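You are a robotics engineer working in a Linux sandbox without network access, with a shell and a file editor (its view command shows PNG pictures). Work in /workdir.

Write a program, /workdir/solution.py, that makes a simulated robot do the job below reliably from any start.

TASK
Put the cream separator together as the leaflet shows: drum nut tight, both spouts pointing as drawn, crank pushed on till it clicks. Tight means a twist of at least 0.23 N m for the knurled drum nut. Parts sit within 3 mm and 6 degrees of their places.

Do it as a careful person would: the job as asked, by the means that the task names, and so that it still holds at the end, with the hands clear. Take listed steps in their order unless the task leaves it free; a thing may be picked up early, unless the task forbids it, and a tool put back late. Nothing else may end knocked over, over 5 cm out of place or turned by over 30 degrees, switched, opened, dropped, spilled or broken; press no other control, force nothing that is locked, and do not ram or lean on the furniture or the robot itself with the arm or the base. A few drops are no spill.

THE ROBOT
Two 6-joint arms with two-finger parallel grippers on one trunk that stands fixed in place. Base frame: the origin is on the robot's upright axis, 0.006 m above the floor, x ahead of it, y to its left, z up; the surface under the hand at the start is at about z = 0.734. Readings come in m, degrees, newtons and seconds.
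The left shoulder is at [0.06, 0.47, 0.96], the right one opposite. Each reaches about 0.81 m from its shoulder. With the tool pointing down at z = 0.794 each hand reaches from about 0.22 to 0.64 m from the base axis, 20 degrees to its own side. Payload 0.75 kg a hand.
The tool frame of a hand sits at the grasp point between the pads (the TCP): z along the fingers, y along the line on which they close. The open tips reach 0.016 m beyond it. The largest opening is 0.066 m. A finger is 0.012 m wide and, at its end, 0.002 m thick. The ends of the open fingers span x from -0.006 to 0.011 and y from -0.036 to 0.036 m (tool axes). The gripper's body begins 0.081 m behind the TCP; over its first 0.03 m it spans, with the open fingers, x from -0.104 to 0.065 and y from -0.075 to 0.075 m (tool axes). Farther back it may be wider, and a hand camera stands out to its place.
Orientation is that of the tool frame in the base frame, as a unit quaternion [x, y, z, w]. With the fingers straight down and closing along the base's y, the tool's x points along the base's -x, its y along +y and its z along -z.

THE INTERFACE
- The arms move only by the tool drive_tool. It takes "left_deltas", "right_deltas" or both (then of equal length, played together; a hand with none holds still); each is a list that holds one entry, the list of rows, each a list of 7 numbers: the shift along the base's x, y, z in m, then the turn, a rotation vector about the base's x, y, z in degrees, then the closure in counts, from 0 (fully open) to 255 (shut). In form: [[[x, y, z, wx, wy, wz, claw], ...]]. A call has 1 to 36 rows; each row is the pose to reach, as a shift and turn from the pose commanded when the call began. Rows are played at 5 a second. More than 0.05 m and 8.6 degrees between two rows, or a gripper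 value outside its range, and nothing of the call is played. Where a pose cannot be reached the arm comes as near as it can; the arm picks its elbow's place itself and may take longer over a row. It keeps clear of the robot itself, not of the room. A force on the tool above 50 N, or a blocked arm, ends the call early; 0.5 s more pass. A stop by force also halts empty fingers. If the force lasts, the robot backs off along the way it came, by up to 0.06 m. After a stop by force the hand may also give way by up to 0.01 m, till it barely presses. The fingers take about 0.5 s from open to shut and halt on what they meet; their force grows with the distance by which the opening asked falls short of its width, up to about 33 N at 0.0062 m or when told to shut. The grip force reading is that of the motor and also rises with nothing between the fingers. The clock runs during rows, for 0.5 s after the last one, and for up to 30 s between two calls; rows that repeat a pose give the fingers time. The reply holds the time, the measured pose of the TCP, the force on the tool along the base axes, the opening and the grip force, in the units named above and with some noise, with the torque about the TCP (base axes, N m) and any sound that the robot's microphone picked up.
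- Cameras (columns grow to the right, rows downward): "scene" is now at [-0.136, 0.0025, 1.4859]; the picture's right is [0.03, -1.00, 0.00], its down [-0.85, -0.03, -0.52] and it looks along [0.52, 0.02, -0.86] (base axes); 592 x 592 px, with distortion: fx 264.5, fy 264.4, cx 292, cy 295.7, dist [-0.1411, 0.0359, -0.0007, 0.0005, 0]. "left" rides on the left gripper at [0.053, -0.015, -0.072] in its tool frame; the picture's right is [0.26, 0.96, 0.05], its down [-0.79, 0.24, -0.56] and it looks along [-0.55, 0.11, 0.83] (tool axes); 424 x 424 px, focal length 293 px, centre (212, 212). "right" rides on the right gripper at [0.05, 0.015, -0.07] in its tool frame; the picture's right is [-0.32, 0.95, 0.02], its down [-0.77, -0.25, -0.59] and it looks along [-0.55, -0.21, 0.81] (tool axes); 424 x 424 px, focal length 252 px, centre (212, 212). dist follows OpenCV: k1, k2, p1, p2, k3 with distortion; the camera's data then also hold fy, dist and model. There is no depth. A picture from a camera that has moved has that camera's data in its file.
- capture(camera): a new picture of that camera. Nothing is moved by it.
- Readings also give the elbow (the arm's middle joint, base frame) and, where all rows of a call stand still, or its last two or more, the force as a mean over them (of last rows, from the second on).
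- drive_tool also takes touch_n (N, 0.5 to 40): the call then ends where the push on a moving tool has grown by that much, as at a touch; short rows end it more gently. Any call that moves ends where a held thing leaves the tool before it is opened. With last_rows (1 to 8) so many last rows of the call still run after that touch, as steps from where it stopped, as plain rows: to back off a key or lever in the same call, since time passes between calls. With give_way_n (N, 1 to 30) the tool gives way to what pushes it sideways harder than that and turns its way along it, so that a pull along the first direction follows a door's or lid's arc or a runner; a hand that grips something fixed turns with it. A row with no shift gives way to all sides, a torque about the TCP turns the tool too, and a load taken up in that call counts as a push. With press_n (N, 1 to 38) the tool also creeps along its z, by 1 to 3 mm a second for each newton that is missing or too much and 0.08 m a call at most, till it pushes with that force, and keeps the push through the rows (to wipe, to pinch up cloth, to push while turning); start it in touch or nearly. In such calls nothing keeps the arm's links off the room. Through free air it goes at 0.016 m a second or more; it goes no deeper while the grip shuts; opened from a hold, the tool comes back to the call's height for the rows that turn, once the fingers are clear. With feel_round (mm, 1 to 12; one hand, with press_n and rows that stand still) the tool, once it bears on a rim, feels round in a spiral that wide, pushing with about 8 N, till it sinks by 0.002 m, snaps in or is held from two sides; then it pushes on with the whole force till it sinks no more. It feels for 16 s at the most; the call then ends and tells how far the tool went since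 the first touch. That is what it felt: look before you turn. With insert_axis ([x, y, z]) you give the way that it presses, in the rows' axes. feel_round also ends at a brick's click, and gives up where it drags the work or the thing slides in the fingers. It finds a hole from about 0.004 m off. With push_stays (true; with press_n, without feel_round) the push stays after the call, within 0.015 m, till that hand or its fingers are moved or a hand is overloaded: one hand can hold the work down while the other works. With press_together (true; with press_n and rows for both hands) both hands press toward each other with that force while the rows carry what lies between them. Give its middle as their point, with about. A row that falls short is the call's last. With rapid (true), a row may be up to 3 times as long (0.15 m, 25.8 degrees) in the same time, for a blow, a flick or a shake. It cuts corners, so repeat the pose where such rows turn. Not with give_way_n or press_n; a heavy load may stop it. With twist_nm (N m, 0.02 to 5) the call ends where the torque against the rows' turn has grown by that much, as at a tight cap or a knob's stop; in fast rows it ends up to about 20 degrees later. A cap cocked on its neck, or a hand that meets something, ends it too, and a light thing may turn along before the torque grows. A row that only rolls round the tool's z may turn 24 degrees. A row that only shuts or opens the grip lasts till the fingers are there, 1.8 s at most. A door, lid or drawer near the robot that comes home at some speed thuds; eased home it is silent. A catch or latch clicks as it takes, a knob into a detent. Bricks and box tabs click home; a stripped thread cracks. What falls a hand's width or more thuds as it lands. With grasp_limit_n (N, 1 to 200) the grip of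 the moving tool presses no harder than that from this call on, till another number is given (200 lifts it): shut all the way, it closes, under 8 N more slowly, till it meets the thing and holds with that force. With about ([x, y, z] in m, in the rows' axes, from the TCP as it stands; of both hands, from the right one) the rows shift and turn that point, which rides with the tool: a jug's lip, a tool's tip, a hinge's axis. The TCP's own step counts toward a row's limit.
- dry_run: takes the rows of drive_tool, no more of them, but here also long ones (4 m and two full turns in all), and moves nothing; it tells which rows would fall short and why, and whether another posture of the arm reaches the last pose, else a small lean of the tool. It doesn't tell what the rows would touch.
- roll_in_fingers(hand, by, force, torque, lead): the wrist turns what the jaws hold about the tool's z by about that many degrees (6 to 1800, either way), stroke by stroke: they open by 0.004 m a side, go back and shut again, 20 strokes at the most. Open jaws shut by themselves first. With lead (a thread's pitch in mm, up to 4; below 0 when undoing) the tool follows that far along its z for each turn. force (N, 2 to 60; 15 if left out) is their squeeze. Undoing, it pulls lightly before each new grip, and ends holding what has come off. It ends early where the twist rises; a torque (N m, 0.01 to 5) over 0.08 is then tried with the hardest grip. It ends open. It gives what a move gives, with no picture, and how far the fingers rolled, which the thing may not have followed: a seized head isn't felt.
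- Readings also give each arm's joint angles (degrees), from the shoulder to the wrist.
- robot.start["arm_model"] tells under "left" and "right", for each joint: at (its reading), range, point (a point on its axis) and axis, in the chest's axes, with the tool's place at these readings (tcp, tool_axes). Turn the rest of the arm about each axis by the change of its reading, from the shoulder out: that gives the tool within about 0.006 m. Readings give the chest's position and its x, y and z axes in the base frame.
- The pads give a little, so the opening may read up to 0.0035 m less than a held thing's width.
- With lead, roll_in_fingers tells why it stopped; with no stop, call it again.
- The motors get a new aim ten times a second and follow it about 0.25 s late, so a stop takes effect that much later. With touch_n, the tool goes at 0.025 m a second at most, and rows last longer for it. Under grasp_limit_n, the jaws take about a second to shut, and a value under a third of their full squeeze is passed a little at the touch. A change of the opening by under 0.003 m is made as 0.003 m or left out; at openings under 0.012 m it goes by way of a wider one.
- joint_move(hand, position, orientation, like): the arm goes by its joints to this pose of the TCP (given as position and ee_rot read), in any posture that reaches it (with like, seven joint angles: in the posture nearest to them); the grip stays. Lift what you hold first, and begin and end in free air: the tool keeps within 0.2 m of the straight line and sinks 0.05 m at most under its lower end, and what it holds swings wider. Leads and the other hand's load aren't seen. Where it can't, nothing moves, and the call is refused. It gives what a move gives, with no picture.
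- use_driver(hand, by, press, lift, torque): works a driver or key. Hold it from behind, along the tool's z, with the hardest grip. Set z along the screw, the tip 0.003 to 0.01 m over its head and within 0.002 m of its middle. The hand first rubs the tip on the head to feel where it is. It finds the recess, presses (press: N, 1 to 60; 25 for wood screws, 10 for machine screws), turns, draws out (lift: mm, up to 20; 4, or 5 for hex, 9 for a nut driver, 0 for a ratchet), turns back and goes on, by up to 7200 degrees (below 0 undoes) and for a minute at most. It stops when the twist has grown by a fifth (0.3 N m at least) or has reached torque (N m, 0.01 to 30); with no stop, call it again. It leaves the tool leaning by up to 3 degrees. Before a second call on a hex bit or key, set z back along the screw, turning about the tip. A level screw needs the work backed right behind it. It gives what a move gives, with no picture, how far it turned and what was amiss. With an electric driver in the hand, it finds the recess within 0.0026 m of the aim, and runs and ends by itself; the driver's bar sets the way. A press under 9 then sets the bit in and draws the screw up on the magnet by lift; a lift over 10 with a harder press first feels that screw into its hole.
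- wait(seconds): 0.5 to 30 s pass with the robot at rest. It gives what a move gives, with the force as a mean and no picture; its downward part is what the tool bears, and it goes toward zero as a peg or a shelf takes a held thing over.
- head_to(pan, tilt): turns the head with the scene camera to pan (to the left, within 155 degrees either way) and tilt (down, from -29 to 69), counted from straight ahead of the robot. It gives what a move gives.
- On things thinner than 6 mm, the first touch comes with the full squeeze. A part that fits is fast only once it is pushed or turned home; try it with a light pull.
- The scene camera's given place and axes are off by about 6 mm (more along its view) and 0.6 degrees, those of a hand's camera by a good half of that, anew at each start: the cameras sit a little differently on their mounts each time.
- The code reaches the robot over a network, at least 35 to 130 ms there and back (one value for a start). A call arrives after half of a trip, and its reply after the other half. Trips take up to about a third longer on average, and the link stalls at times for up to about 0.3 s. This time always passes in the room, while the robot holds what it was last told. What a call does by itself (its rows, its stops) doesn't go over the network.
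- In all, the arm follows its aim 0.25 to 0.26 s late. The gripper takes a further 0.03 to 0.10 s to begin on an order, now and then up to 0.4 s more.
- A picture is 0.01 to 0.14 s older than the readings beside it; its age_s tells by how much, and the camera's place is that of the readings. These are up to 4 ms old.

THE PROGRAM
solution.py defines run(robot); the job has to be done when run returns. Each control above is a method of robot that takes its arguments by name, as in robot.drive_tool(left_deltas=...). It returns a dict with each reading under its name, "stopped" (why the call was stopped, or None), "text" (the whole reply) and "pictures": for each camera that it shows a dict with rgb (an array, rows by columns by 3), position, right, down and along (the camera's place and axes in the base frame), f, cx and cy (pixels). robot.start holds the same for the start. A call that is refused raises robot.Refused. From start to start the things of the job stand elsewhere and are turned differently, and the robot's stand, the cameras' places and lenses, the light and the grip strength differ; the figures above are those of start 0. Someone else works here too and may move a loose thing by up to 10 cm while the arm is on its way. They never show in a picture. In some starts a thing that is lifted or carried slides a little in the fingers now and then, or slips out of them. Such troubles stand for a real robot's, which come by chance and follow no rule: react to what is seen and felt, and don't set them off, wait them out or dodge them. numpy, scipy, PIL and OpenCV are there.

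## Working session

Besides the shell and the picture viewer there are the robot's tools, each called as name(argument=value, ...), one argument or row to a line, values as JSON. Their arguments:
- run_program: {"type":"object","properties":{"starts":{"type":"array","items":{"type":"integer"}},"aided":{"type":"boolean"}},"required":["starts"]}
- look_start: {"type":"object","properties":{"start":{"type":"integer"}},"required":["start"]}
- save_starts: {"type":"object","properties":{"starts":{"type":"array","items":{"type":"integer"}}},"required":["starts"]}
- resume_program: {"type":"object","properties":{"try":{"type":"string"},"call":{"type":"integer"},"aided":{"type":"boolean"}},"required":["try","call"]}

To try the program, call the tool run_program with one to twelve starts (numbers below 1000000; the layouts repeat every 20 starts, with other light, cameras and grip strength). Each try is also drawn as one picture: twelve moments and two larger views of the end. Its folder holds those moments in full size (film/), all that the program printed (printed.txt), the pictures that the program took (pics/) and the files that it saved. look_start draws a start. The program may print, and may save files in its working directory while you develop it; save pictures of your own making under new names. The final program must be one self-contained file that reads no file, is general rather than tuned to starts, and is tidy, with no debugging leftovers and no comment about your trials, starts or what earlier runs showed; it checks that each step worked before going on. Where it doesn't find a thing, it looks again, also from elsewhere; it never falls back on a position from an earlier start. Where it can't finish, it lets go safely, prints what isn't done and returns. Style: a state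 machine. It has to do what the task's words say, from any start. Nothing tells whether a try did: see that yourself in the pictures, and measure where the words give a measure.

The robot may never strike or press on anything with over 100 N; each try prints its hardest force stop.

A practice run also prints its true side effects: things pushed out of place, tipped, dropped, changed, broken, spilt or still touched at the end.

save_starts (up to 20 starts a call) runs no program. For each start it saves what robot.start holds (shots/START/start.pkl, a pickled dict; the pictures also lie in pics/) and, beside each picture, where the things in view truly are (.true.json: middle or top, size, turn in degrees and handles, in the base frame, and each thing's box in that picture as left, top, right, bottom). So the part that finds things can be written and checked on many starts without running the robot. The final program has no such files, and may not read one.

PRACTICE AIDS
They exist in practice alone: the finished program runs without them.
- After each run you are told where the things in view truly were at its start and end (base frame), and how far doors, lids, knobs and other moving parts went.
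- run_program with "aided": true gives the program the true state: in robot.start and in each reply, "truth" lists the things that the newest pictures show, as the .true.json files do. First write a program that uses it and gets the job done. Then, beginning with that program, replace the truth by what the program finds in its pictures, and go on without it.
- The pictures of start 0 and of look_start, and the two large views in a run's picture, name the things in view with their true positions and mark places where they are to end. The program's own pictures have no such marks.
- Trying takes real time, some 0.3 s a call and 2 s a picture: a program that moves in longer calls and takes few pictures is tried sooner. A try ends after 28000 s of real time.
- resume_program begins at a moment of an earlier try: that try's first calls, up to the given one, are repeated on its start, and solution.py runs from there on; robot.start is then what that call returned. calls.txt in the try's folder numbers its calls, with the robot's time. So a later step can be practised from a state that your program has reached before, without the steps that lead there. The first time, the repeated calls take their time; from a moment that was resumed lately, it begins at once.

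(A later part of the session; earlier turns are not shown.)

```bash
cd /workdir && cat src/c_shapes.py src/d_view.py
```

```text
# ---------------------------------------------------------------- shapes

class Lathe:
    """A solid of revolution. The profile is (radius, height) in mm, counter-clockwise round the material;
    the corners listed in smooth show no edge of their own."""

    def __init__(self, profile, smooth=(), origin=(0, 0, 0), axis=Z):
        self.frame = Pose(np.array(origin) * MM, between(Z, axis))
        self.corner = np.array(profile) * MM
        self.side = np.roll(self.corner, -1, axis=0) - self.corner
        self.normal = unit(self.side[:, ::-1] * [1, -1])
        self.smooth = np.isin(np.arange(len(profile)), smooth)
        middle = (self.corner[:, 1].min() + self.corner[:, 1].max()) / 2
        self.centre = self.frame(Z * middle)
        self.radius = np.linalg.norm(self.corner - [0, middle], axis=1).max()

    def outline(self, eye, step):
        """Points on the edges and contours that face the eye, and their tangents."""
        e = self.frame.local(eye)
        (r, z), n = self.corner.T, self.normal
        away, bearing = np.hypot(e[0], e[1]) + 1e-9, np.arctan2(e[1], e[0])
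        level = n[:, 0] * r + n[:, 1] * (z - e[2])
        i, share = spread(np.where(r > MM, np.clip(2 * np.pi * r / step, 12, 160), 0))
        phase = 2 * np.pi * share
        before, after = (n[k, 0] * away * np.cos(phase) > level[k] for k in (i - 1, i))
        seen = np.where(self.smooth[i], before != after, before | after)
        i, phase = i[seen], phase[seen]
        grazing = level / (n[:, 0] * away + 1e-12)
        j, share = spread(np.where((abs(grazing) < 1) & (r + np.roll(r, -1) > 0),
                                   np.linalg.norm(self.side, axis=1) / step + 0.5, 0))
        flank = self.corner[j] + share[:, None] * self.side[j]
        rz = np.vstack([self.corner[i], flank, flank])
        phase = bearing + np.concatenate([phase, np.arccos(grazing[j]), -np.arccos(grazing[j])])
        cos, sin = np.cos(phase), np.sin(phase)
        slope = np.vstack([np.zeros((len(i), 2)), unit(self.side[j]), unit(self.side[j])])
        round_ = np.arange(len(phase)) < len(i)
        tangent = np.c_[slope[:, 0] * cos - round_ * sin, slope[:, 0] * sin + round_ * cos, slope[:, 1]]
        return self.frame(np.c_[rz[:, 0] * cos, rz[:, 0] * sin, rz[:, 1]]), tangent @ self.frame.R.T

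    @lru_cache(None)
    def surface(self, step):
        side, share = spread(np.linalg.norm(self.side, axis=1) / step + 0.8)
        r, z = (self.corner[side] + share[:, None] * self.side[side]).T
        ring, share = spread(2 * np.pi * r / step + 0.5)
        return self.frame(np.c_[r[ring] * np.cos(2 * np.pi * share), r[ring] * np.sin(2 * np.pi * share), z[ring]])

    def hides(self, points, eye):
        p, e = self.frame.local(points), self.frame.local(eye)
        u, far = unit(e - p), np.linalg.norm(e - p, axis=1)[:, None]
        rise = np.where(abs(self.side[:, 1]) < 1e-5, 1e-5, self.side[:, 1])
        above = p[:, 2:] - self.corner[:, 1]
        r0, r1 = self.corner[:, 0] + self.side[:, 0] / rise * above, self.side[:, 0] / rise * u[:, 2:]
        a = (u[:, :2] ** 2).sum(1)[:, None] - r1 ** 2 + 1e-15
        b = (u[:, :2] * p[:, :2]).sum(1)[:, None] - r0 * r1
        square = b * b - a * ((p[:, :2] ** 2).sum(1)[:, None] - r0 ** 2)
        t = (np.sqrt(np.maximum(square, 0)) * np.array([1, -1])[:, None, None] - b) / a
        share = (above + t * u[:, 2:]) / rise
        return ((square > 0) & (t > 1.2 * MM) & (t < far) & (share >= 0) & (share <= 1)).any((0, 2))

    def distance(self, points):
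        p = self.frame.local(points)
        d = np.c_[np.hypot(p[:, 0], p[:, 1]), p[:, 2]][:, None] - self.corner
        share = np.clip((d * self.side).sum(2) / (self.side ** 2).sum(1), 0, 1)
        gap = np.linalg.norm(d - share[..., None] * self.side, axis=2).min(1)
        level = d[..., 1] / (self.side[:, 1] + 1e-12)
        inside = ((level >= 0) & (level < 1) & (level * self.side[:, 0] > d[..., 0])).sum(1) % 2
        return np.where(inside, -gap, gap)


class Box:
    """A block between two corners, in mm."""

    def __init__(self, low, high):
        self.ends = np.array([low, high]) * MM
        self.centre = self.ends.mean(0)
        self.radius = np.linalg.norm(self.ends[1] - self.centre)

    def outline(self, eye, step):
        faces = np.array([eye < self.ends[0], eye > self.ends[1]])
        points, tangents = [np.zeros((0, 3))], [np.zeros((0, 3))]
        for k, u, v in np.ndindex(3, 2, 2):
            i, j = (k + 1) % 3, (k + 2) % 3
            if faces[u, i] or faces[v, j]:
                length = self.ends[1, k] - self.ends[0, k]
                share = spread([length / step + 0.5])[1]
                line = np.zeros((len(share), 3))
                line[:, k], line[:, i], line[:, j] = self.ends[0, k] + share * length, self.ends[u, i], self.ends[v, j]
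                points.append(line)
                tangents.append(np.tile(np.eye(3)[k], (len(share), 1)))
        return np.vstack(points), np.vstack(tangents)

    def surface(self, step):
        return np.array(list(product(*(np.linspace(a, b, int((b - a) / step) + 2) for a, b in self.ends.T))))

    def hides(self, points, eye):
        t = (self.ends[:, None] - points) / (unit(eye - points) + 1e-12)
        enter, leave = t.min(0).max(1), t.max(0).min(1)
        return (leave > enter + 1e-5) & (leave > 1.2 * MM) & (enter < np.linalg.norm(eye - points, axis=1))

    def distance(self, points):
        d = abs(points - self.centre) - (self.ends[1] - self.centre)
        return np.linalg.norm(np.maximum(d, 0), axis=1) + np.minimum(d.max(1), 0)


def spread(counts):
    """For so many samples on each of several pieces: the piece of each sample and its place (0..1) on it."""
    counts = np.asarray(counts).astype(int)
    piece = np.repeat(np.arange(len(counts)), counts)
    return piece, (np.arange(len(piece)) - (np.cumsum(counts) - counts)[piece] + 0.5) / counts[piece]


def rod(radius, length, origin, axis, smooth=(1,)):
    return Lathe([(0, 0), (radius, 0), (radius, length), (0, length)], smooth, origin, axis)


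def spout(height, floor, hole, outlet):
    wall = [(53, 0), (56, 0), (56, 7), (62, 7), (62, height), (57.3, height), (57.3, floor), (hole, floor + 2.6),
            (hole, floor), (53, floor - 2)]
    return [Lathe(wall, (0, 2, 8, 9)), rod(8.5, 64, (61.5, 0, outlet), (1, 0, -0.1), (1, 2)),
            rod(8.4, 25, (124.7, 0, outlet - 5.5), (1, 0, -1))]


# The maker's sizes. A given machine is a few percent larger or smaller throughout: that scale is measured.
SHAPES = {
    "body": [Lathe([(0, 11), (57.9, 11), (50.6, 31.3), (43.2, 63.8), (61, 109), (61, 125.2), (56.9, 125.2),
                    (56.9, 117.6), (40.3, 117.6), (40.3, 133.4), (31, 133.4), (31, 137.2), (29.9, 138.4),
                    (7, 138.4), (7, 225.3), (6, 226.3), (0, 226.3)], (2, 3, 4, 11, 14)),
             Box((-64, -74, 0), (64, 74, 10)),
             Lathe([(0, 50), (21.2, 50), (21.2, 63.7), (11.9, 70), (5.2, 70), (5.2, 88), (0, 88)], (1, 2, 3),
                   (0, 0, 94.3), -Y)]
            + [rod(5.1, 4, (x, y, 11), Z) for x in (-52.2, 52.2) for y in (-62.1, 62.1)],
    "ring": [Lathe([(31.7, 0), (39, 0), (39, 4), (31.7, 4)])],
    "carrier": [Lathe([(7.3, 0), (29, 0), (16, 18.5), (10.6, 18.5), (10.6, 63), (9.5, 67), (7.3, 67)], (4,))],
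    "disc": [Lathe([(15, 16), (28, 0), (29, 0), (29, 2.9), (16.1, 18.7), (11.1, 18.7), (11.1, 16)], (0, 1, 3, 6))],
    "top disc": [Lathe([(15, 16), (28, 0), (29, 0), (29, 3), (16, 18.8), (14.8, 18.8), (14.8, 29.8), (11.2, 29.8),
                        (11.2, 16)], (0, 1, 3, 8))],
    "cover": [Lathe([(32, 0), (38, 0), (38, 40), (18.6, 68.4), (18.6, 78), (7.2, 78), (7.2, 72), (16, 66), (32, 40)],
                    (0, 2, 3, 6, 7, 8))],
    "nut": [Lathe([(7.2, 0), (15.3, 0), (15.3, 12.9), (7.2, 12.9)])],
    "milk spout": spout(70, 49.1, 40.8, 54.9),
    "cream spout": spout(56, 24.9, 30, 31.3),
    "chamber": [Lathe([(4.9, 0), (56, 0), (56, 7), (62, 7), (62, 42), (58.2, 42), (58.2, 9.1), (53.9, 9.1), (53.9, 3.5),
                       (29.6, 3.5), (29.6, 10.5), (26.9, 10.5), (26.9, 3), (4.9, 3)], (0, 2))],
    "float": [Lathe([(0, 0), (24, 0), (24, 20.5), (20, 25), (0, 25)])],
    "tank": [Lathe([(7.2, 0), (56, 0), (56, 7), (61.7, 7), (93.9, 44.2), (100, 93), (98.1, 93), (91, 45), (58.1, 9.1),
                    (12, 9.1), (12, 34.7), (7.3, 34.7)], (0, 2, 3, 4, 7))],
    "plug": [Lathe([(0, 0), (5.5, 0), (5.5, 88.2), (12.1, 88.2), (12.1, 105.2), (9, 108.3), (0, 108.3)])],
    "crank": [Lathe([(0, 20), (6, 20), (6, 0), (11.8, 0), (11.8, 22.9), (0, 22.9)], (1,), axis=-Y),
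              Box((10, -21.6, -6.3), (84.7, -14.6, 6.3)),
              Lathe([(0, 22), (8.8, 22), (11.8, 30.4), (11.8, 75.1), (7.9, 82.1), (0, 82.1)], (2, 3), (78.5, 0, 0), -Y)],
    "peg": [rod(8.9, 34.5, (0, 0, 11.2), Z)],
    "board": [Box((-81.7, -170, 0), (81.7, 170, 11.2))],
    "cross": [Box((-44, -11, 0), (44, 11, 11)), Box((-11, -44, 0), (11, 44, 10.9))],
    "stand": [Lathe([(0, 0), (26.1, 0), (26.1, 5.9), (16, 5.9), (16, 36), (6.6, 36), (6.6, 6), (0, 6)])],
    "leaflet": [Box((0, -199, 3), (2, 199, 292))],
    "robot": [Box((-400, -700, 0), (175, 700, 833)), rod(60, 800, (-120, 0, 833), Z)]
             + [rod(75, 150, (60, y, 833), Z) for y in (-470, 470)],
}
REACH = {kind: max(np.linalg.norm(solid.centre) + solid.radius for solid in solids) for kind, solids in SHAPES.items()}
RESTS_AT = {"ring": 11, "disc": 24.3, "plug": 6, "crank": 11.8}  # mm over the table, as laid out
SPOUTS = ("milk spout", "cream spout")
UNROUND = (*SPOUTS, "crank")
FOOTPRINT = {kind: solids[0].corner[:, 0].max() / MM for kind, solids in SHAPES.items()
             if kind not in ("crank", "plug", "peg", "board", "cross", "leaflet", "robot")}
# The parts that are not grey: logarithms of red over green and of blue over green.
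HUES = {"ring": (0.7, -0.27), "carrier": (-0.4, 0.25), "top disc": (0.05, -0.65), "nut": (0.05, -0.55),
        "cream spout": (0.2, -0.9), "float": (0.75, -0.25), "stand": (0.2, -0.4)}


class Part:
    """A thing in the room. Its place is "table", "hand", "lost", or on the machine: "put" till it is checked,
    "thread" for the loose nut, "askew", and "machine" once it sits right."""

    def __init__(self, kind, pose, scale):
        self.kind, self.pose, self.scale = kind, pose, scale
        self.solids = SHAPES[kind]
        self.place = "table"

    def at(self, pose):
        return Part(self.kind, pose, self.scale)

    def point(self, mm):
        return self.pose(np.asarray(mm) * MM * self.scale)

    @property
    def middle(self):
        return self.pose(self.solids[0].centre * self.scale)

    def local(self, points):
        return self.pose.local(points) / self.scale

    def outline(self, eye, step):
        points, tangents = zip(*(solid.outline(self.local(eye), step) for solid in self.solids))
        return self.pose(np.vstack(points) * self.scale), np.vstack(tangents) @ self.pose.R.T

    def surface(self, step=0.012):
        return self.pose(np.vstack([solid.surface(step) for solid in self.solids]) * self.scale)

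    def hides(self, points, eye):
        p, e = self.local(points), self.local(eye)
        rays = unit(p - e)
        hidden = np.zeros(len(p), bool)
        for solid in self.solids:
            d = solid.centre - e
            near = ~hidden & (d @ d - (rays @ d) ** 2 < solid.radius ** 2)
            if near.any():
                hidden[near] = solid.hides(p[near], e)
        return hidden

    def distance(self, points, beyond=0.08):
        """From each point to the surface; far ones are only told as being beyond."""
        p = self.local(points)
        gap = np.full(len(p), beyond)
        for solid in self.solids:
            near = np.linalg.norm(p - solid.centre, axis=1) < solid.radius + beyond
            if near.any():
                gap[near] = np.minimum(gap[near], solid.distance(p[near]) * self.scale)
        return gap


# ---------------------------------------------------------------- pictures

class View:
    """A picture of a hand camera, with the means to match outlines against it."""

    def __init__(self, arm, picture):
        self.arm, self.opening = arm, arm.opening
        self.rgb, self.focal = picture["rgb"], picture["f"]
        self.centre = np.array([picture["cx"], picture["cy"]]) - 0.5
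        self.size = np.array(self.rgb.shape[1::-1])
        self.q = arm.inverse(camera_pose(picture) @ arm.mount.inv())
        self.nudge, self.anchor, self.doubt = np.zeros(6), np.zeros(6), ROUGH_CAMERA
        self.locate()
        self.tones = cv2.GaussianBlur(np.sqrt(self.rgb.astype(np.float32) / 255 + 0.02), (0, 0), 0.6)
        self.free = self.beside_fingers()
        self.fields = {}

    def beside_fingers(self):
        """A mask of the pixels that this hand's fingers do not cover."""
        mask = np.zeros(self.rgb.shape[:2], np.uint8)
        mask[3:-3, 3:-3] = 1
        corners = np.array([[(x, y, z + 1) for x in (x0 - 1, x1 + 1) for y in (y0 - 1.2, y1 + 1.2)]
                            for z, x0, x1, y0, y1 in FINGER]) * MM + Y * self.opening / 2
        for side in (1, -1):
            c = self.arm.eye().local(corners * [1, side, 1])
            pixels = np.round(c[..., :2] / np.maximum(c[..., 2:], 3 * MM) * self.focal + self.centre).astype(np.int32)
            for pair in zip(pixels, pixels[1:]):
                cv2.fillConvexPoly(mask, cv2.convexHull(np.vstack(pair)), 0)
        return mask > 0

    def blank(self, centres, radii):
        """Takes what these spheres cover out of the mask."""
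        mask = self.free.astype(np.uint8)
        for pixel, depth, radius in zip(self.project(centres), self.pose.local(centres)[:, 2], radii):
            if depth > radius:
                cv2.circle(mask, np.round(pixel).astype(int).tolist(), int((radius + 2 * MM) * self.focal / depth) + 1, 0, -1)
        self.free = mask > 0

    def locate(self):
        pose = self.arm.tool(self.q) @ self.arm.eye()
        self.pose = pose.turned(spin(self.nudge[3:])).shifted(self.nudge[:3])

    def frozen(self):
        """A copy whose camera stays where it is during fits."""
        view = copy(self)
        view.anchor, view.doubt = self.nudge, doubt(0, 0)
        return view

    def project(self, points):
        c = self.pose.local(points)
        return c[..., :2] / np.maximum(c[..., 2:], 1e-4) * self.focal + self.centre

    def shows(self, pixels):
        """Whether these pixels lie in the picture and beside the fingers."""
        at = np.clip(np.round(pixels), 0, self.size - 1).astype(int)
        return self.free[at[..., 1], at[..., 0]]

    def outline(self, parts, others=(), spacing=4.0):
        """Visible outline samples of the parts: points, pixels, normals in the picture, and which part."""
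        eye = self.pose.p
        pieces = [(np.zeros((0, 3)), np.zeros((0, 3)), np.zeros(0, int))]
        for k, part in enumerate(parts):
            c = self.pose.local(part.pose(part.solids[0].centre))
            if (abs(c[:2]) < c[2] * self.size / 2 / self.focal + 0.2).all():
                points, tangents = part.outline(eye, max(np.linalg.norm(c), 0.08) * spacing / self.focal)
                pieces.append((points, tangents, np.full(len(points), k)))
        points, tangents, owner = (np.concatenate(column) for column in zip(*pieces))
        keep = np.flatnonzero(self.shows(self.project(points)))
        for part in {*parts, *others}:
            keep = keep[~part.hides(points[keep], eye)]
        pixels = self.project(points[keep])
        along = unit(self.project(points[keep] + 1e-4 * tangents[keep]) - pixels)
        return points[keep], pixels, along[:, ::-1] * [1, -1], owner[keep]

    def edges(self, pixels, normals, reach):
        """The way along each normal to the best edge within reach pixels, and that edge's weight."""
        steps = np.arange(-2 * reach - 2, 2 * reach + 3) / 2
        lines = pixels[:, None] + steps[:, None] * normals[:, None]
        aside = (normals[:, ::-1] * [1.5, -1.5])[:, None]
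        tones = sum(sample(self.tones, lines + k * aside, cv2.INTER_CUBIC) for k in (-1, 0, 1)) / 3
        slope, steps = np.linalg.norm(tones[:, 2:] - tones[:, :-2], axis=2), steps[2:-2]
        a, b, c = slope[:, :-2], slope[:, 1:-1], slope[:, 2:]
        merit = np.where((b >= a) & (b > c) & self.shows(lines[:, 2:-2]), b / (b + 0.03), 0)
        merit = merit * np.exp(-0.5 * (steps / (0.6 * reach)) ** 2)
        best = np.arange(len(pixels)), merit.argmax(1)
        a, b, c = a[best], b[best], c[best]
        offset = steps[best[1]] + np.clip(0.25 * (a - c) / np.minimum(a - 2 * b + c, -1e-9), -0.5, 0.5)
        return offset, np.where(merit[best] > 0, np.clip((b - 0.008) / 0.03, 0, 1), 0)

    def grain(self, blur):
        """The direction of the edges at each pixel, as a vector of twice its angle."""
        if not self.fields:
            tones = cv2.GaussianBlur(self.tones, (0, 0), 0.6)
            gx, gy = cv2.Sobel(tones, cv2.CV_32F, 1, 0) / 8, cv2.Sobel(tones, cv2.CV_32F, 0, 1) / 8
            field = np.dstack([(gx * gx - gy * gy).sum(2), 2 * (gx * gy).sum(2)])
            self.fields[0] = field * (self.free / (np.linalg.norm(field, axis=2) + 0.012 ** 2))[..., None]
        if blur not in self.fields:
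            self.fields[blur] = cv2.GaussianBlur(self.fields[0], (0, 0), blur)
        return self.fields[blur]

    def votes(self, part, places, others):
        """For a round part shifted to each of the places: its outline's agreement, and the share of it in sight."""
        middle = places + part.pose(part.solids[0].centre * part.scale)
        sight = self.pose.p - middle
        seen = np.flatnonzero((np.linalg.norm(sight, axis=1) < 0.6)
                              & (abs(self.project(middle) - self.centre) < self.size / 2).all(1))
        for other in others:
            seen = seen[~other.hides(middle[seen], self.pose.p)]
        dips = np.round(np.degrees(np.arcsin(unit(sight[seen])[:, 2])) / 10) * 10
        field = np.dstack([self.grain(2.0) * self.free[..., None], self.free]).astype(np.float32)
        result = np.zeros((len(places), 2))
        for dip in np.unique(dips):
            group = seen[dips == dip]
            eye = part.pose.p + 0.45 * turn(Y, -dip) @ X
            points, tangents = part.outline(eye, 4 * MM)
            keep = np.flatnonzero(~part.hides(points, eye))
            keep = keep[np.linspace(0, len(keep) - 1, 40).astype(int)]
            toward = unit(sight[group] * [1, 1, 0])
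            basis = self.pose.R.T @ np.stack([toward, np.cross(Z, toward), np.tile(Z, (len(group), 1))], axis=2)
            basis = basis.transpose(1, 0, 2).astype(np.float32)
            c = basis @ (points[keep] - part.pose.p).T.astype(np.float32)
            c += self.pose.local(places[group] + part.pose.p).T[..., None].astype(np.float32)
            t = basis @ tangents[keep].T.astype(np.float32)
            u, v = c[:2] / np.maximum(c[2], 0.01)
            du, dv = t[0] - u * t[2], t[1] - v * t[2]
            found = sample(field, np.dstack([u * self.focal + float(self.centre[0]), v * self.focal + float(self.centre[1])]))
            along = (found[..., 0] * (dv * dv - du * du) - found[..., 1] * 2 * du * dv) / (du * du + dv * dv + 1e-9)
            result[group] = np.c_[along.mean(1), found[..., 2].mean(1)]
        return result

    def pull(self, points, normals):
        """How far each sample moves along its normal, in pixels, per metre that its point moves."""
        c = self.pose.local(points)
        return np.c_[normals, -(normals * c[:, :2]).sum(1) / c[:, 2]] * (self.focal / c[:, 2:]) @ self.pose.R.T


def sample(image, pixels, method=cv2.INTER_LINEAR):
    """The image's values at a two-dimensional array of pixel positions."""
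    return cv2.remap(image, np.ascontiguousarray(pixels, np.float32), None, method, borderMode=cv2.BORDER_REPLICATE)


def doubled(normals):
    x, y = normals[..., 0], normals[..., 1]
    return np.stack([x * x - y * y, 2 * x * y], axis=-1)


class Overview:
    """A picture of the head's camera: coarse, but it shows the whole table."""

    def __init__(self, picture):
        self.rgb, self.pose = picture["rgb"].astype(np.float32), camera_pose(picture)
        self.focal = np.array([picture["f"], picture.get("fy", picture["f"])])
        self.centre = np.array([picture["cx"], picture["cy"]])
        self.distortion = picture.get("dist", [0] * 5)

    def colours(self, points):
        c = self.pose.local(points)
        flat = c[..., :2] / c[..., 2:]
        square = (flat ** 2).sum(-1, keepdims=True)
        return sample(self.rgb, flat * (1 + square * (self.distortion[0] + square * self.distortion[1])) * self.focal + self.centre)

    def body(self, table):
        """The place of the largest red thing."""
        x, y = np.mgrid[0.25:0.8:0.004, -0.5:0.5:0.004]
        red, green, _ = np.moveaxis(self.colours(np.dstack([x, y, np.full(x.shape, table + 0.05)])), 2, 0)
        redness = cv2.GaussianBlur(np.clip(((red - green) / (red + green + 10) - 0.15) / 0.2, 0, 1), (0, 0), 10)
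        return np.array([x.flat[redness.argmax()], y.flat[redness.argmax()]])

    def leaflet(self, table):
        """The pose at which the leaflet's sheet is brightest against what is round it."""
        (_, low, bottom), (_, high, top) = SHAPES["leaflet"][0].ends
        border = np.array([(0, y, z) for y in np.linspace(low, high, 12) for z in (bottom, top)]
                          + [(0, y, z) for z in np.linspace(bottom, top, 9) for y in (low, high)])
        rings = np.vstack([(border - Z * top / 2) * [1, 1 + k * 0.7, 1 + k] + Z * top / 2 for k in (-0.1, -0.03, 0.03, 0.1)])
        places = np.array(list(product(np.arange(0.4, 1.0, 0.008), np.arange(-0.8, 0.9, 0.008), [table])))
        turns = [turn(Z, yaw) @ turn(Y, 30) for yaw in range(-30, 31, 2)]
        scores = np.array([np.log(self.colours(places[:, None] + rings @ R.T)[..., 0] + 20) @ np.repeat([1, -1], len(rings) // 2)
                           for R in turns])
        k, place = np.unravel_index(scores.argmax(), scores.shape)
        return Pose(places[place], turns[k])


DRAWING = (0, -131, 41)  # on the leaflet, in mm: the middle of the machine as drawn from above


def read_drawing(view, leaflet):
    """The line of sight to the view from above, and in it each spout's bearing on the body; None if unclear."""
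    right, up = np.meshgrid(np.arange(-90, 90, 0.6), np.arange(-90, 90, 0.6))
    points = leaflet.point(np.dstack([0 * up, -right, up]) + DRAWING)
    pixels = view.project(points)
    tones = cv2.GaussianBlur(2 * np.log(sample(view.tones, pixels)), (0, 0), 0.7)
    slope = np.dstack(np.gradient(cv2.GaussianBlur(tones[..., 1], (0, 0), 1.5))[::-1])
    slope *= (view.shows(pixels) / (np.linalg.norm(slope, axis=2) + 0.03))[..., None]
    offsets = np.dstack(np.meshgrid(np.arange(-62, 63.0), np.arange(-62, 63.0)))
    circles = []
    for radius in range(26, 58):
        kernel = unit(offsets) * np.maximum(0, 1 - abs(np.linalg.norm(offsets, axis=2, keepdims=True) - radius)) / (2 * np.pi * radius)
        score = sum(cv2.filter2D(slope[..., k], -1, kernel[..., k]) for k in (0, 1))
        circles.append((score.max(), radius, *np.unravel_index(score.argmax(), score.shape)))
    merit, radius, row, column = max(circles)
    degrees = np.arange(360.0)
    band = [column, row] + radius * np.linspace(1.08, 1.24, 6)[:, None, None] * np.c_[np.cos(np.radians(degrees)), np.sin(np.radians(degrees))]
    if merit < 0.45 or sample(view.shows(pixels).astype(np.float32), band).min() < 1:
        return None
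    shade = sample(tones, band).mean(0)
    shade = np.median(shade, axis=0) - shade
    apart = abs(wrap(degrees[:, None] - degrees))
    stubs = []
    for signal in (shade[:, 0], shade[:, 2] - shade[:, 0], shade[:, 0]):  # the crank, the yellow spout, the white one
        signal = signal * np.all([abs(wrap(degrees - at)) > 12 for at, _ in stubs], axis=0)
        strength = (apart < 7) @ signal / 13
        weight = np.maximum(signal, 0) * (apart[strength.argmax()] < 11) + 1e-9
        stubs.append((strength.argmax() + wrap(degrees - strength.argmax()) @ weight / weight.sum(), strength.max()))
    note(kind="drawing", merit=merit, radius=radius, stubs=np.round(stubs, 2).tolist())
    (crank, dark), (cream, yellow), (milk, pale) = stubs
    if dark < 0.4 or yellow < 0.12 or pale < 0.08:
        return None
    return unit(points[row, column] - view.pose.p), wrap(np.array([milk, cream]) - crank - 90)
```

```bash
cd /workdir && cat src/e_world.py
```

```text
# ---------------------------------------------------------------- what is known of the room

def doubt(shift_mm, turn_degrees):
    """Standard deviations of a pose; each argument is one number, or one for each axis."""
    return np.r_[np.broadcast_to(shift_mm, 3) * MM, np.radians(np.broadcast_to(turn_degrees, 3))] + 1e-7


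ON_TABLE = doubt((20, 20, 0), (0, 0, 20))
ROUGH_CAMERA, STEADY_CAMERA = doubt(1.0, 0.3), doubt(0.3, 0.08)
SURE = 0.3  # the agreement with the pictures above which a part counts as found


class World:
    """The parts, their common scale, the table's height and the arms' errors, all fitted to the pictures."""

    def __init__(self, arms):
        self.arms = arms
        self.parts = []
        self.scale, self.table = 1.0, 0.74
        self.bench = None  # a polygon that is known to lie on the table
        self.span = (-np.inf, np.inf)  # to either side of the body: the room that is known to be free of walls

    def one(self, kind):
        return next((part for part in self.parts if part.kind == kind), None)

    def area(self):
        """The middle and the half sizes of the stretch of table in which parts are looked for."""
        return (0.51, self.one("body").pose.p[1]), (0.34, 0.7)

    def laid(self, kind, xy, yaw=0.0):
        height = self.table + RESTS_AT.get(kind, 0) * MM * self.scale
        return Part(kind, Pose([xy[0], xy[1], height], turn(Z, yaw)), self.scale)

    def fit(self, views, loose, reaches, fixed=(), calibrate=False, hiding=None):
        """Moves the loose parts ({part: doubt}) and the cameras till the outlines lie on the edges.
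        Returns, for each part, how many of its samples are visible and how many of those found an edge."""
        parts, hiding = [*loose, *fixed], self.parts if hiding is None else hiding
        moved = np.zeros(6 * len(loose))
        shared = 36 if calibrate else 0
        size = shared + 6 * len(loose)
        sigma = np.concatenate([Arm.DOUBT, Arm.DOUBT, [0.05, 0.02]] * calibrate + [*loose.values(), []])
        for reach in reaches:
            wanted = np.concatenate([-self.arms[0].errors, -self.arms[1].errors, [0, 0]] * calibrate + [-moved])
            terms = [self.terms(view, parts, hiding, len(loose), shared, reach) for view in views]
            left = [term[2] for term in terms]
            for _ in range(4):
                normal, right, own = np.diag(sigma ** -2.0), wanted / sigma ** 2, []
                for view, (lens, rest, offset, weight, _), residual in zip(views, terms, left):
                    w = weight / (1 + (residual / (0.3 * reach)) ** 2) ** 2
                    cross = (lens.T * w) @ rest
                    solved = np.linalg.solve((lens.T * w) @ lens + np.diag(view.doubt ** -2.0),
                                             np.c_[lens.T @ (w * offset) + (view.anchor - view.nudge) / view.doubt ** 2, cross])
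                    normal = normal + (rest.T * w) @ rest - cross.T @ solved[:, 1:]
                    right = right + rest.T @ (w * offset) - cross.T @ solved[:, 0]
                    own.append(solved)
                step = np.linalg.solve(normal, right) if size else right
                nudges = [solved[:, 0] - solved[:, 1:] @ step for solved in own]
                left = [term[2] - term[0] @ nudge - term[1] @ step for term, nudge in zip(terms, nudges)]
            if calibrate:
                self.recalibrate(step[:shared])
            moved += step[shared:]
            for part, move in zip(loose, step[shared:].reshape(-1, 6)):
                part.pose = part.pose.turned(spin(move[3:])).shifted(move[:3])
            for view, nudge in zip(views, nudges):
                view.nudge = view.nudge + nudge
                view.locate()
        tally = np.zeros((len(parts), 2))
        for view, (_, _, _, weight, owner), residual in zip(views, terms, left):
            found = weight * (abs(residual) < 0.9)
            view.match = found.sum() / (len(found) + 10)
            np.add.at(tally, owner, np.c_[np.ones(len(found)), found])
        return dict(zip(parts, tally))

    def terms(self, view, parts, hiding, count, shared, reach):
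        """One view's edge offsets, and their derivatives by its camera's pose and by all other unknowns."""
        points, pixels, normals, owner = view.outline(parts, hiding)
        offset, weight = view.edges(pixels, normals, reach) if len(points) else (np.zeros(0), np.zeros(0))
        pull = view.pull(points, normals)
        lens = -np.c_[pull, np.cross(points - view.pose.p, pull)]
        rest = np.zeros((len(points), shared + 6 * count))
        origin = np.array([part.pose.p for part in parts])[owner]
        rows = np.flatnonzero(owner < count)
        rest[rows[:, None], shared + 6 * owner[rows, None] + np.arange(6)] = np.c_[pull, np.cross(points - origin, pull)][rows]
        if shared:
            k = 17 * self.arms.index(view.arm)
            rest[:, k:k + 17] = lens @ view.arm.eye_jacobian(view.q)
            rest[:, 34] = (pull * (points - origin * [1, 1, 0] - Z * self.table)).sum(1)
            rest[:, 35] = pull[:, 2]
        return lens, rest, offset, weight, owner

    def recalibrate(self, step):
        for k, arm in enumerate(self.arms):
            arm.errors = arm.errors + step[17 * k:17 * k + 17]
        self.scale *= 1 + step[34]
        for part in self.parts:
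            part.scale = self.scale
            part.pose = part.pose.shifted(Z * (step[35] + step[34] * (part.pose.p[2] - self.table)))
        self.table += step[35]

    def find_body(self, views, guess):
        """Calibrates both arms on the bolted body, which the scene camera has placed roughly."""
        body = self.laid("body", guess)
        self.parts, body.place = [body], "machine"
        body.solids = SHAPES["body"][:1]
        views = [view for view in views if view.shows(view.project(body.point([(0, 0, 40), (0, 0, 130)]))).all()]
        for width in (44, 14):
            shifts = [self.slide(view, body, width) for view in views]
            self.absorb(views, body, shifts)
        self.fit(views, {body: ON_TABLE}, (6, 5, 4), calibrate=True)
        body.solids = SHAPES["body"]
        turned = [body.at(Pose(body.pose.p, turn(Z, yaw))) for yaw in np.arange(-45, 45, 1.5)]
        body.pose = turned[np.argmax(self.agreement(views, turned, 1.5))].pose
        self.fit(views, {body: ON_TABLE}, (6, 5, 4, 3, 3, 2, 2), calibrate=True)
        return views

    def slide(self, view, body, width):
        """Where the body's foot and top lie in the picture: its outline is tried at all shifts up to width."""
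        _, pixels, normals, _ = view.outline([body], spacing=7)
        field = view.grain(width / 20 + 0.5)
        marks = view.project(body.point([(0, 0, 30), (0, 0, 170)]))
        pivot = marks.mean(0)
        steps = np.linspace(-width, width, 37)
        shifts = np.stack(np.meshgrid(steps, steps), -1).reshape(-1, 1, 2).astype(np.float32)
        best = (-1, marks)
        for zoom in 1 + width / 600 * np.linspace(-1, 1, 5):
            for cant in width / 12 * np.linspace(-1, 1, 3):
                R = turn(Z, cant)[:2, :2]
                moved = ((pixels - pivot) @ R.T * zoom + pivot).astype(np.float32)
                score = sample(field, moved + shifts).reshape(len(shifts), -1) @ doubled(normals @ R.T).ravel().astype(np.float32)
                if score.max() > best[0]:
                    best = (score.max(), (marks - pivot) @ R.T * zoom + pivot + shifts[score.argmax()])
        return best[1]

    def absorb(self, views, body, marks):
        """Explains where the body's foot and top were seen by the arms' errors and the body's place."""
        sigma = np.r_[Arm.DOUBT, Arm.DOUBT, 0.04, 0.01, 0.02, 0.02]
        for tolerance in (30, 15, 8, 4, 3, 3):
            points = np.repeat(body.point([(0, 0, 30), (0, 0, 170)]), 2, axis=0)
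            normal = np.diag(sigma ** -2.0)
            right = -np.r_[self.arms[0].errors, self.arms[1].errors, self.scale - 1, 0, 0, 0] / sigma ** 2
            for view, seen in zip(views, marks):
                pull = view.pull(points, np.tile(np.eye(2), (2, 1)))
                rows, k = np.zeros((4, 38)), 17 * self.arms.index(view.arm)
                rows[:, k:k + 17] = -np.c_[pull, np.cross(points - view.pose.p, pull)] @ view.arm.eye_jacobian(view.q)
                rows[:, 34:] = np.c_[pull[:, 2] * (points[:, 2] - self.table), pull[:, 2], pull[:, :2]]
                miss = (seen - view.project(points[::2])).ravel()
                weight = 0.25 / (1 + (miss @ miss) / (2 * tolerance ** 2)) ** 2
                normal, right = normal + weight * rows.T @ rows, right + weight * rows.T @ miss
            step = np.linalg.solve(normal, right)
            self.recalibrate(step)
            body.pose = body.pose.shifted([step[36], step[37], 0])
            for view in views:
                view.locate()

    def agreement(self, views, candidates, blur, others=()):
        """For each candidate, how well the pictures' edges run along its outline (0 by chance, 1 at best)."""
        total = np.zeros((len(candidates), 2))
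        for view in views:
            field = view.grain(blur)
            for k, part in enumerate(candidates):
                _, pixels, normals, _ = view.outline([part], others, 5)
                if len(pixels):
                    total[k] += (sample(field, pixels[None])[0] * doubled(normals)).sum(), len(pixels)
        return total[:, 0] / (total[:, 1] + 10)

    def find(self, kind, views, centre, span, count=1):
        """Looks for parts of this kind on the table within span of centre, and enters those that it is sure of."""
        x, y = np.meshgrid(*(c + np.arange(-s, s, 4 * MM) for c, s in zip(centre, span)), indexing="ij")
        places = np.c_[x.ravel(), y.ravel(), np.zeros(x.size)]
        model = self.laid(kind, (0, 0))
        if kind == "crank":
            score, turns = self.crank_votes(views, model, places, x.shape)
        else:
            tall = [part for part in self.parts if part.solids[0].radius > 0.05 or part.place == "hand"]
            votes = sum(view.votes(model, places, tall) for view in views)
            score, turns = votes[:, 0] / (votes[:, 1] + 0.3), np.broadcast_to(np.eye(3), (x.size, 3, 3))
        for part in self.parts:
            if part.place == "table" and part.kind in FOOTPRINT:
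                score[np.linalg.norm(places[:, :2] - part.pose.p[:2], axis=1) < self.spacing(kind, part.kind)] = 0
        grid = score.reshape(x.shape).astype(np.float32)
        peaks = np.flatnonzero((grid == cv2.dilate(grid, np.ones((7, 7)))) & (grid > 0.5 * grid.max()))
        peaks = peaks[np.argsort(-score[peaks])][:count + 5]
        tried = [model.at(Pose(model.pose.p + places[k], turns[k])) for k in peaks]
        tried = sorted(((self.settle(part, views), k, part) for k, part in enumerate(tried)), reverse=True)
        note(kind="find", what=kind, tried=[(round(m, 2), np.round(p.pose.p[:2], 3)) for m, _, p in tried])
        found = []
        for merit, _, part in tried:
            apart = all(np.linalg.norm(part.pose.p - other.pose.p) > self.spacing(kind, kind) for other in found)
            if merit > SURE and apart and len(found) < count:
                found.append(part)
        self.parts += found
        return found

    def spacing(self, a, b):
        return (FOOTPRINT.get(a, 10) + FOOTPRINT.get(b, 10) - 12) * MM * self.scale

    def crank_votes(self, views, model, places, shape):
        """Matches the crank's dark footprint, on either face and at any turn, against the table seen from above."""
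        points = places + model.pose.p
        layers = []
        for view in views:
            pixels, sight = view.project(points), view.pose.p - points
            seen = view.shows(pixels) & (unit(sight)[:, 2] > 0.5)
            if seen.any():
                light = np.log(sample(view.tones, pixels.reshape(*shape, 2))[..., 1:].sum(2).ravel())
                layers.append([(light - np.median(light[seen])) * seen, seen] * unit(sight)[:, 2] ** 4)
        total, weight = np.sum(layers, axis=0) if layers else np.zeros((2, len(places)))
        dark = np.clip(-total / (weight + 1e-3), 0, 0.5).reshape(shape).astype(np.float32)
        cells = np.c_[np.mgrid[-34:35, -34:35].reshape(2, -1).T, np.zeros(69 * 69)] * 4 * MM
        turns = np.array([turn(Z, yaw) @ turn(X, flip) for yaw in range(0, 360, 6) for flip in (0, 180)])
        scores = []
        for R in turns:
            gap = model.at(Pose(R=R)).distance(cells).reshape(69, 69)
            inside, border = gap < MM, (gap > 4 * MM) & (gap < 11 * MM)
            scores.append(cv2.filter2D(dark, -1, inside / inside.sum() - border / border.sum()).ravel())
        return np.max(scores, axis=0), turns[np.argmax(scores, axis=0)]

    def best_views(self, part, views, count=5):
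        sizes = [len(view.outline([part], self.parts, 8)[0]) for view in views]
        return [views[k] for k in np.argsort(sizes)[::-1][:count] if sizes[k]]

    def settle(self, part, views):
        """Fits a part that stands on the table to the pictures that show it best; returns its agreement."""
        views = [copy(view) for view in self.best_views(part, views)]
        if not views:
            return 0.0
        if part.kind in SPOUTS:
            part.solids = SHAPES[part.kind][:1]
        self.fit(views, {part: ON_TABLE}, (6, 4, 3))
        if part.kind in SPOUTS:
            pipes = [part.at(Pose(part.pose.p, turn(Z, yaw))) for yaw in range(0, 360, 3)]
            for pipe in pipes:
                pipe.solids = pipe.solids[1:]
            part.pose, part.solids = pipes[np.argmax(self.agreement(views, pipes, 2.0, [part]))].pose, SHAPES[part.kind]
            self.fit(views, {part: ON_TABLE}, (6, 4, 3))
        return self.agreement(views, [part], 0.7, self.parts)[0] * self.likeness(part, views)

    def likeness(self, part, views):
        """1 where the pictures show the part's colour on its surface, less the more they differ from it."""
        points, tones = part.surface(0.006), []
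        for view in views:
            seen = points[view.shows(view.project(points))]
            for other in {part, *self.parts}:
                seen = seen[~other.hides(seen, view.pose.p)]
            if len(seen):
                tones += list(2 * np.log(sample(view.tones, view.project(seen)[None])[0]))
        if not tones:
            return 0.0
        hue = np.median(np.array(tones) @ [[1, 0], [-1, -1], [0, 1]], axis=0)
        wanted = np.array(HUES.get(part.kind, (0, 0)))
        miss = min(np.linalg.norm(hue - wanted * strength) for strength in (0.7, 1, 1.3))
        return float(np.exp(-0.5 * (max(0, miss - 0.2) / 0.15) ** 2))

    def add_holders(self, views):
        """Enters what the parts rest on, and the plug in its stand."""
        discs = [part for part in self.parts if part.kind == "disc"]
        if len(discs) > 4:
            places = np.array([disc.pose.p[:2] for disc in discs])
            along = np.linalg.svd(places - places.mean(0))[2][0]
            self.parts += [self.laid("board", places.mean(0), heading(along) + 90)] + [self.laid("peg", p) for p in places]
        if self.one("ring"):
            crosses = [self.laid("cross", self.one("ring").pose.p, yaw) for yaw in range(0, 90, 15)]
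            near = self.best_views(crosses[0], views, 3)
            for cross in crosses:
                self.fit(near, {cross: ON_TABLE}, (6, 4, 3), [self.one("ring")])
            self.parts.append(crosses[np.argmax(self.agreement(near, crosses, 0.7, self.parts))])
        if self.one("stand"):
            plug = self.laid("plug", self.one("stand").pose.p)
            self.parts.append(plug)
            self.fit(self.best_views(plug, views), {plug: doubt(0.5, (3, 3, 0))}, (5, 3), [self.one("stand")])

    def machine(self):
        return [part for part in self.parts if part.place == "machine"]

    def track(self, part, views, sigma, guesses, fixed=(), allowed=lambda pose: True):
        """Fits one part from the most promising of the guessed poses; returns its agreement with the pictures."""
        others = [other for other in self.parts if other is not part and np.linalg.norm(other.middle - part.middle) < 0.3]
        still = [view.frozen() for view in views]
        results = [(-1.0, guesses[0])]
        for guess in guesses:
            part.pose = guess
            self.fit(still, {part: sigma}, (4, 3, 2), hiding=others)
            if allowed(part.pose):
                results.append((self.agreement(still, [part], 0.7, others)[0], part.pose))
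        merit, part.pose = max(results, key=lambda result: result[0])
        if fixed and merit > 0:
            self.fit(views, {part: sigma}, (3, 2), fixed, hiding=others)
            merit = self.agreement(views, [part], 0.7, others)[0]
        note(kind="track", part=part, views=views, merits=[merit] + [result[0] for result in results[1:]], guess=guesses[0])
        return merit

    def scatter(self, part, views, frame, sigma, count=4):
        """The part's pose, and the few others that suit the pictures best among many random moves in this frame."""
        outlines = []
        for view in views:
            points, _, normals, _ = view.outline([part], self.parts, 7)
            if len(points):
                outlines.append((view, frame.local(points).astype(np.float32), doubled(normals).ravel().astype(np.float32)))

        def merits(moves, blur):
            total, turns = np.zeros(len(moves)), Rotation.from_rotvec(moves[:, 3:]).as_matrix()
            for view, points, normals in outlines:
                lens = view.pose.inv() @ frame
                c = (lens.R @ turns).astype(np.float32) @ points.T + lens(moves[:, :3]).astype(np.float32)[..., None]
                pixels = (c[:, :2] * view.focal / np.maximum(c[:, 2:], 0.01)).transpose(0, 2, 1) + view.centre.astype(np.float32)
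                total += sample(view.grain(blur), pixels).reshape(len(moves), -1) @ normals
            return total

        random = np.random.default_rng(0)
        moves = random.normal(size=(5000, 6)) * sigma * random.uniform(0.2, 1, (5000, 1))
        moves = moves[np.argsort(-merits(moves, 3.0))[:24]]
        for blur, size in ((2.5, 1.2), (2.0, 0.8), (1.5, 0.5), (1.0, 0.3)):
            steps = random.normal(size=(len(moves), 60, 6)) * np.minimum(sigma, doubt(size, 1.5 * size))
            tried = moves[:, None] + steps * np.linspace(0, 1, 60)[:, None] ** 0.5
            scores = merits(tried.reshape(-1, 6), blur).reshape(len(moves), -1)
            moves = tried[np.arange(len(moves)), scores.argmax(1)]
        poses = [part.pose]
        for move in moves[np.argsort(-scores.max(1))]:
            pose = frame @ Pose(move[:3], spin(move[3:])) @ frame.inv() @ part.pose
            if all(np.linalg.norm(pose.p - other.p) > MM or angle(pose.axis, other.axis) > 2 for other in poses):
                poses.append(pose)
        return poses[:count + 1]
```

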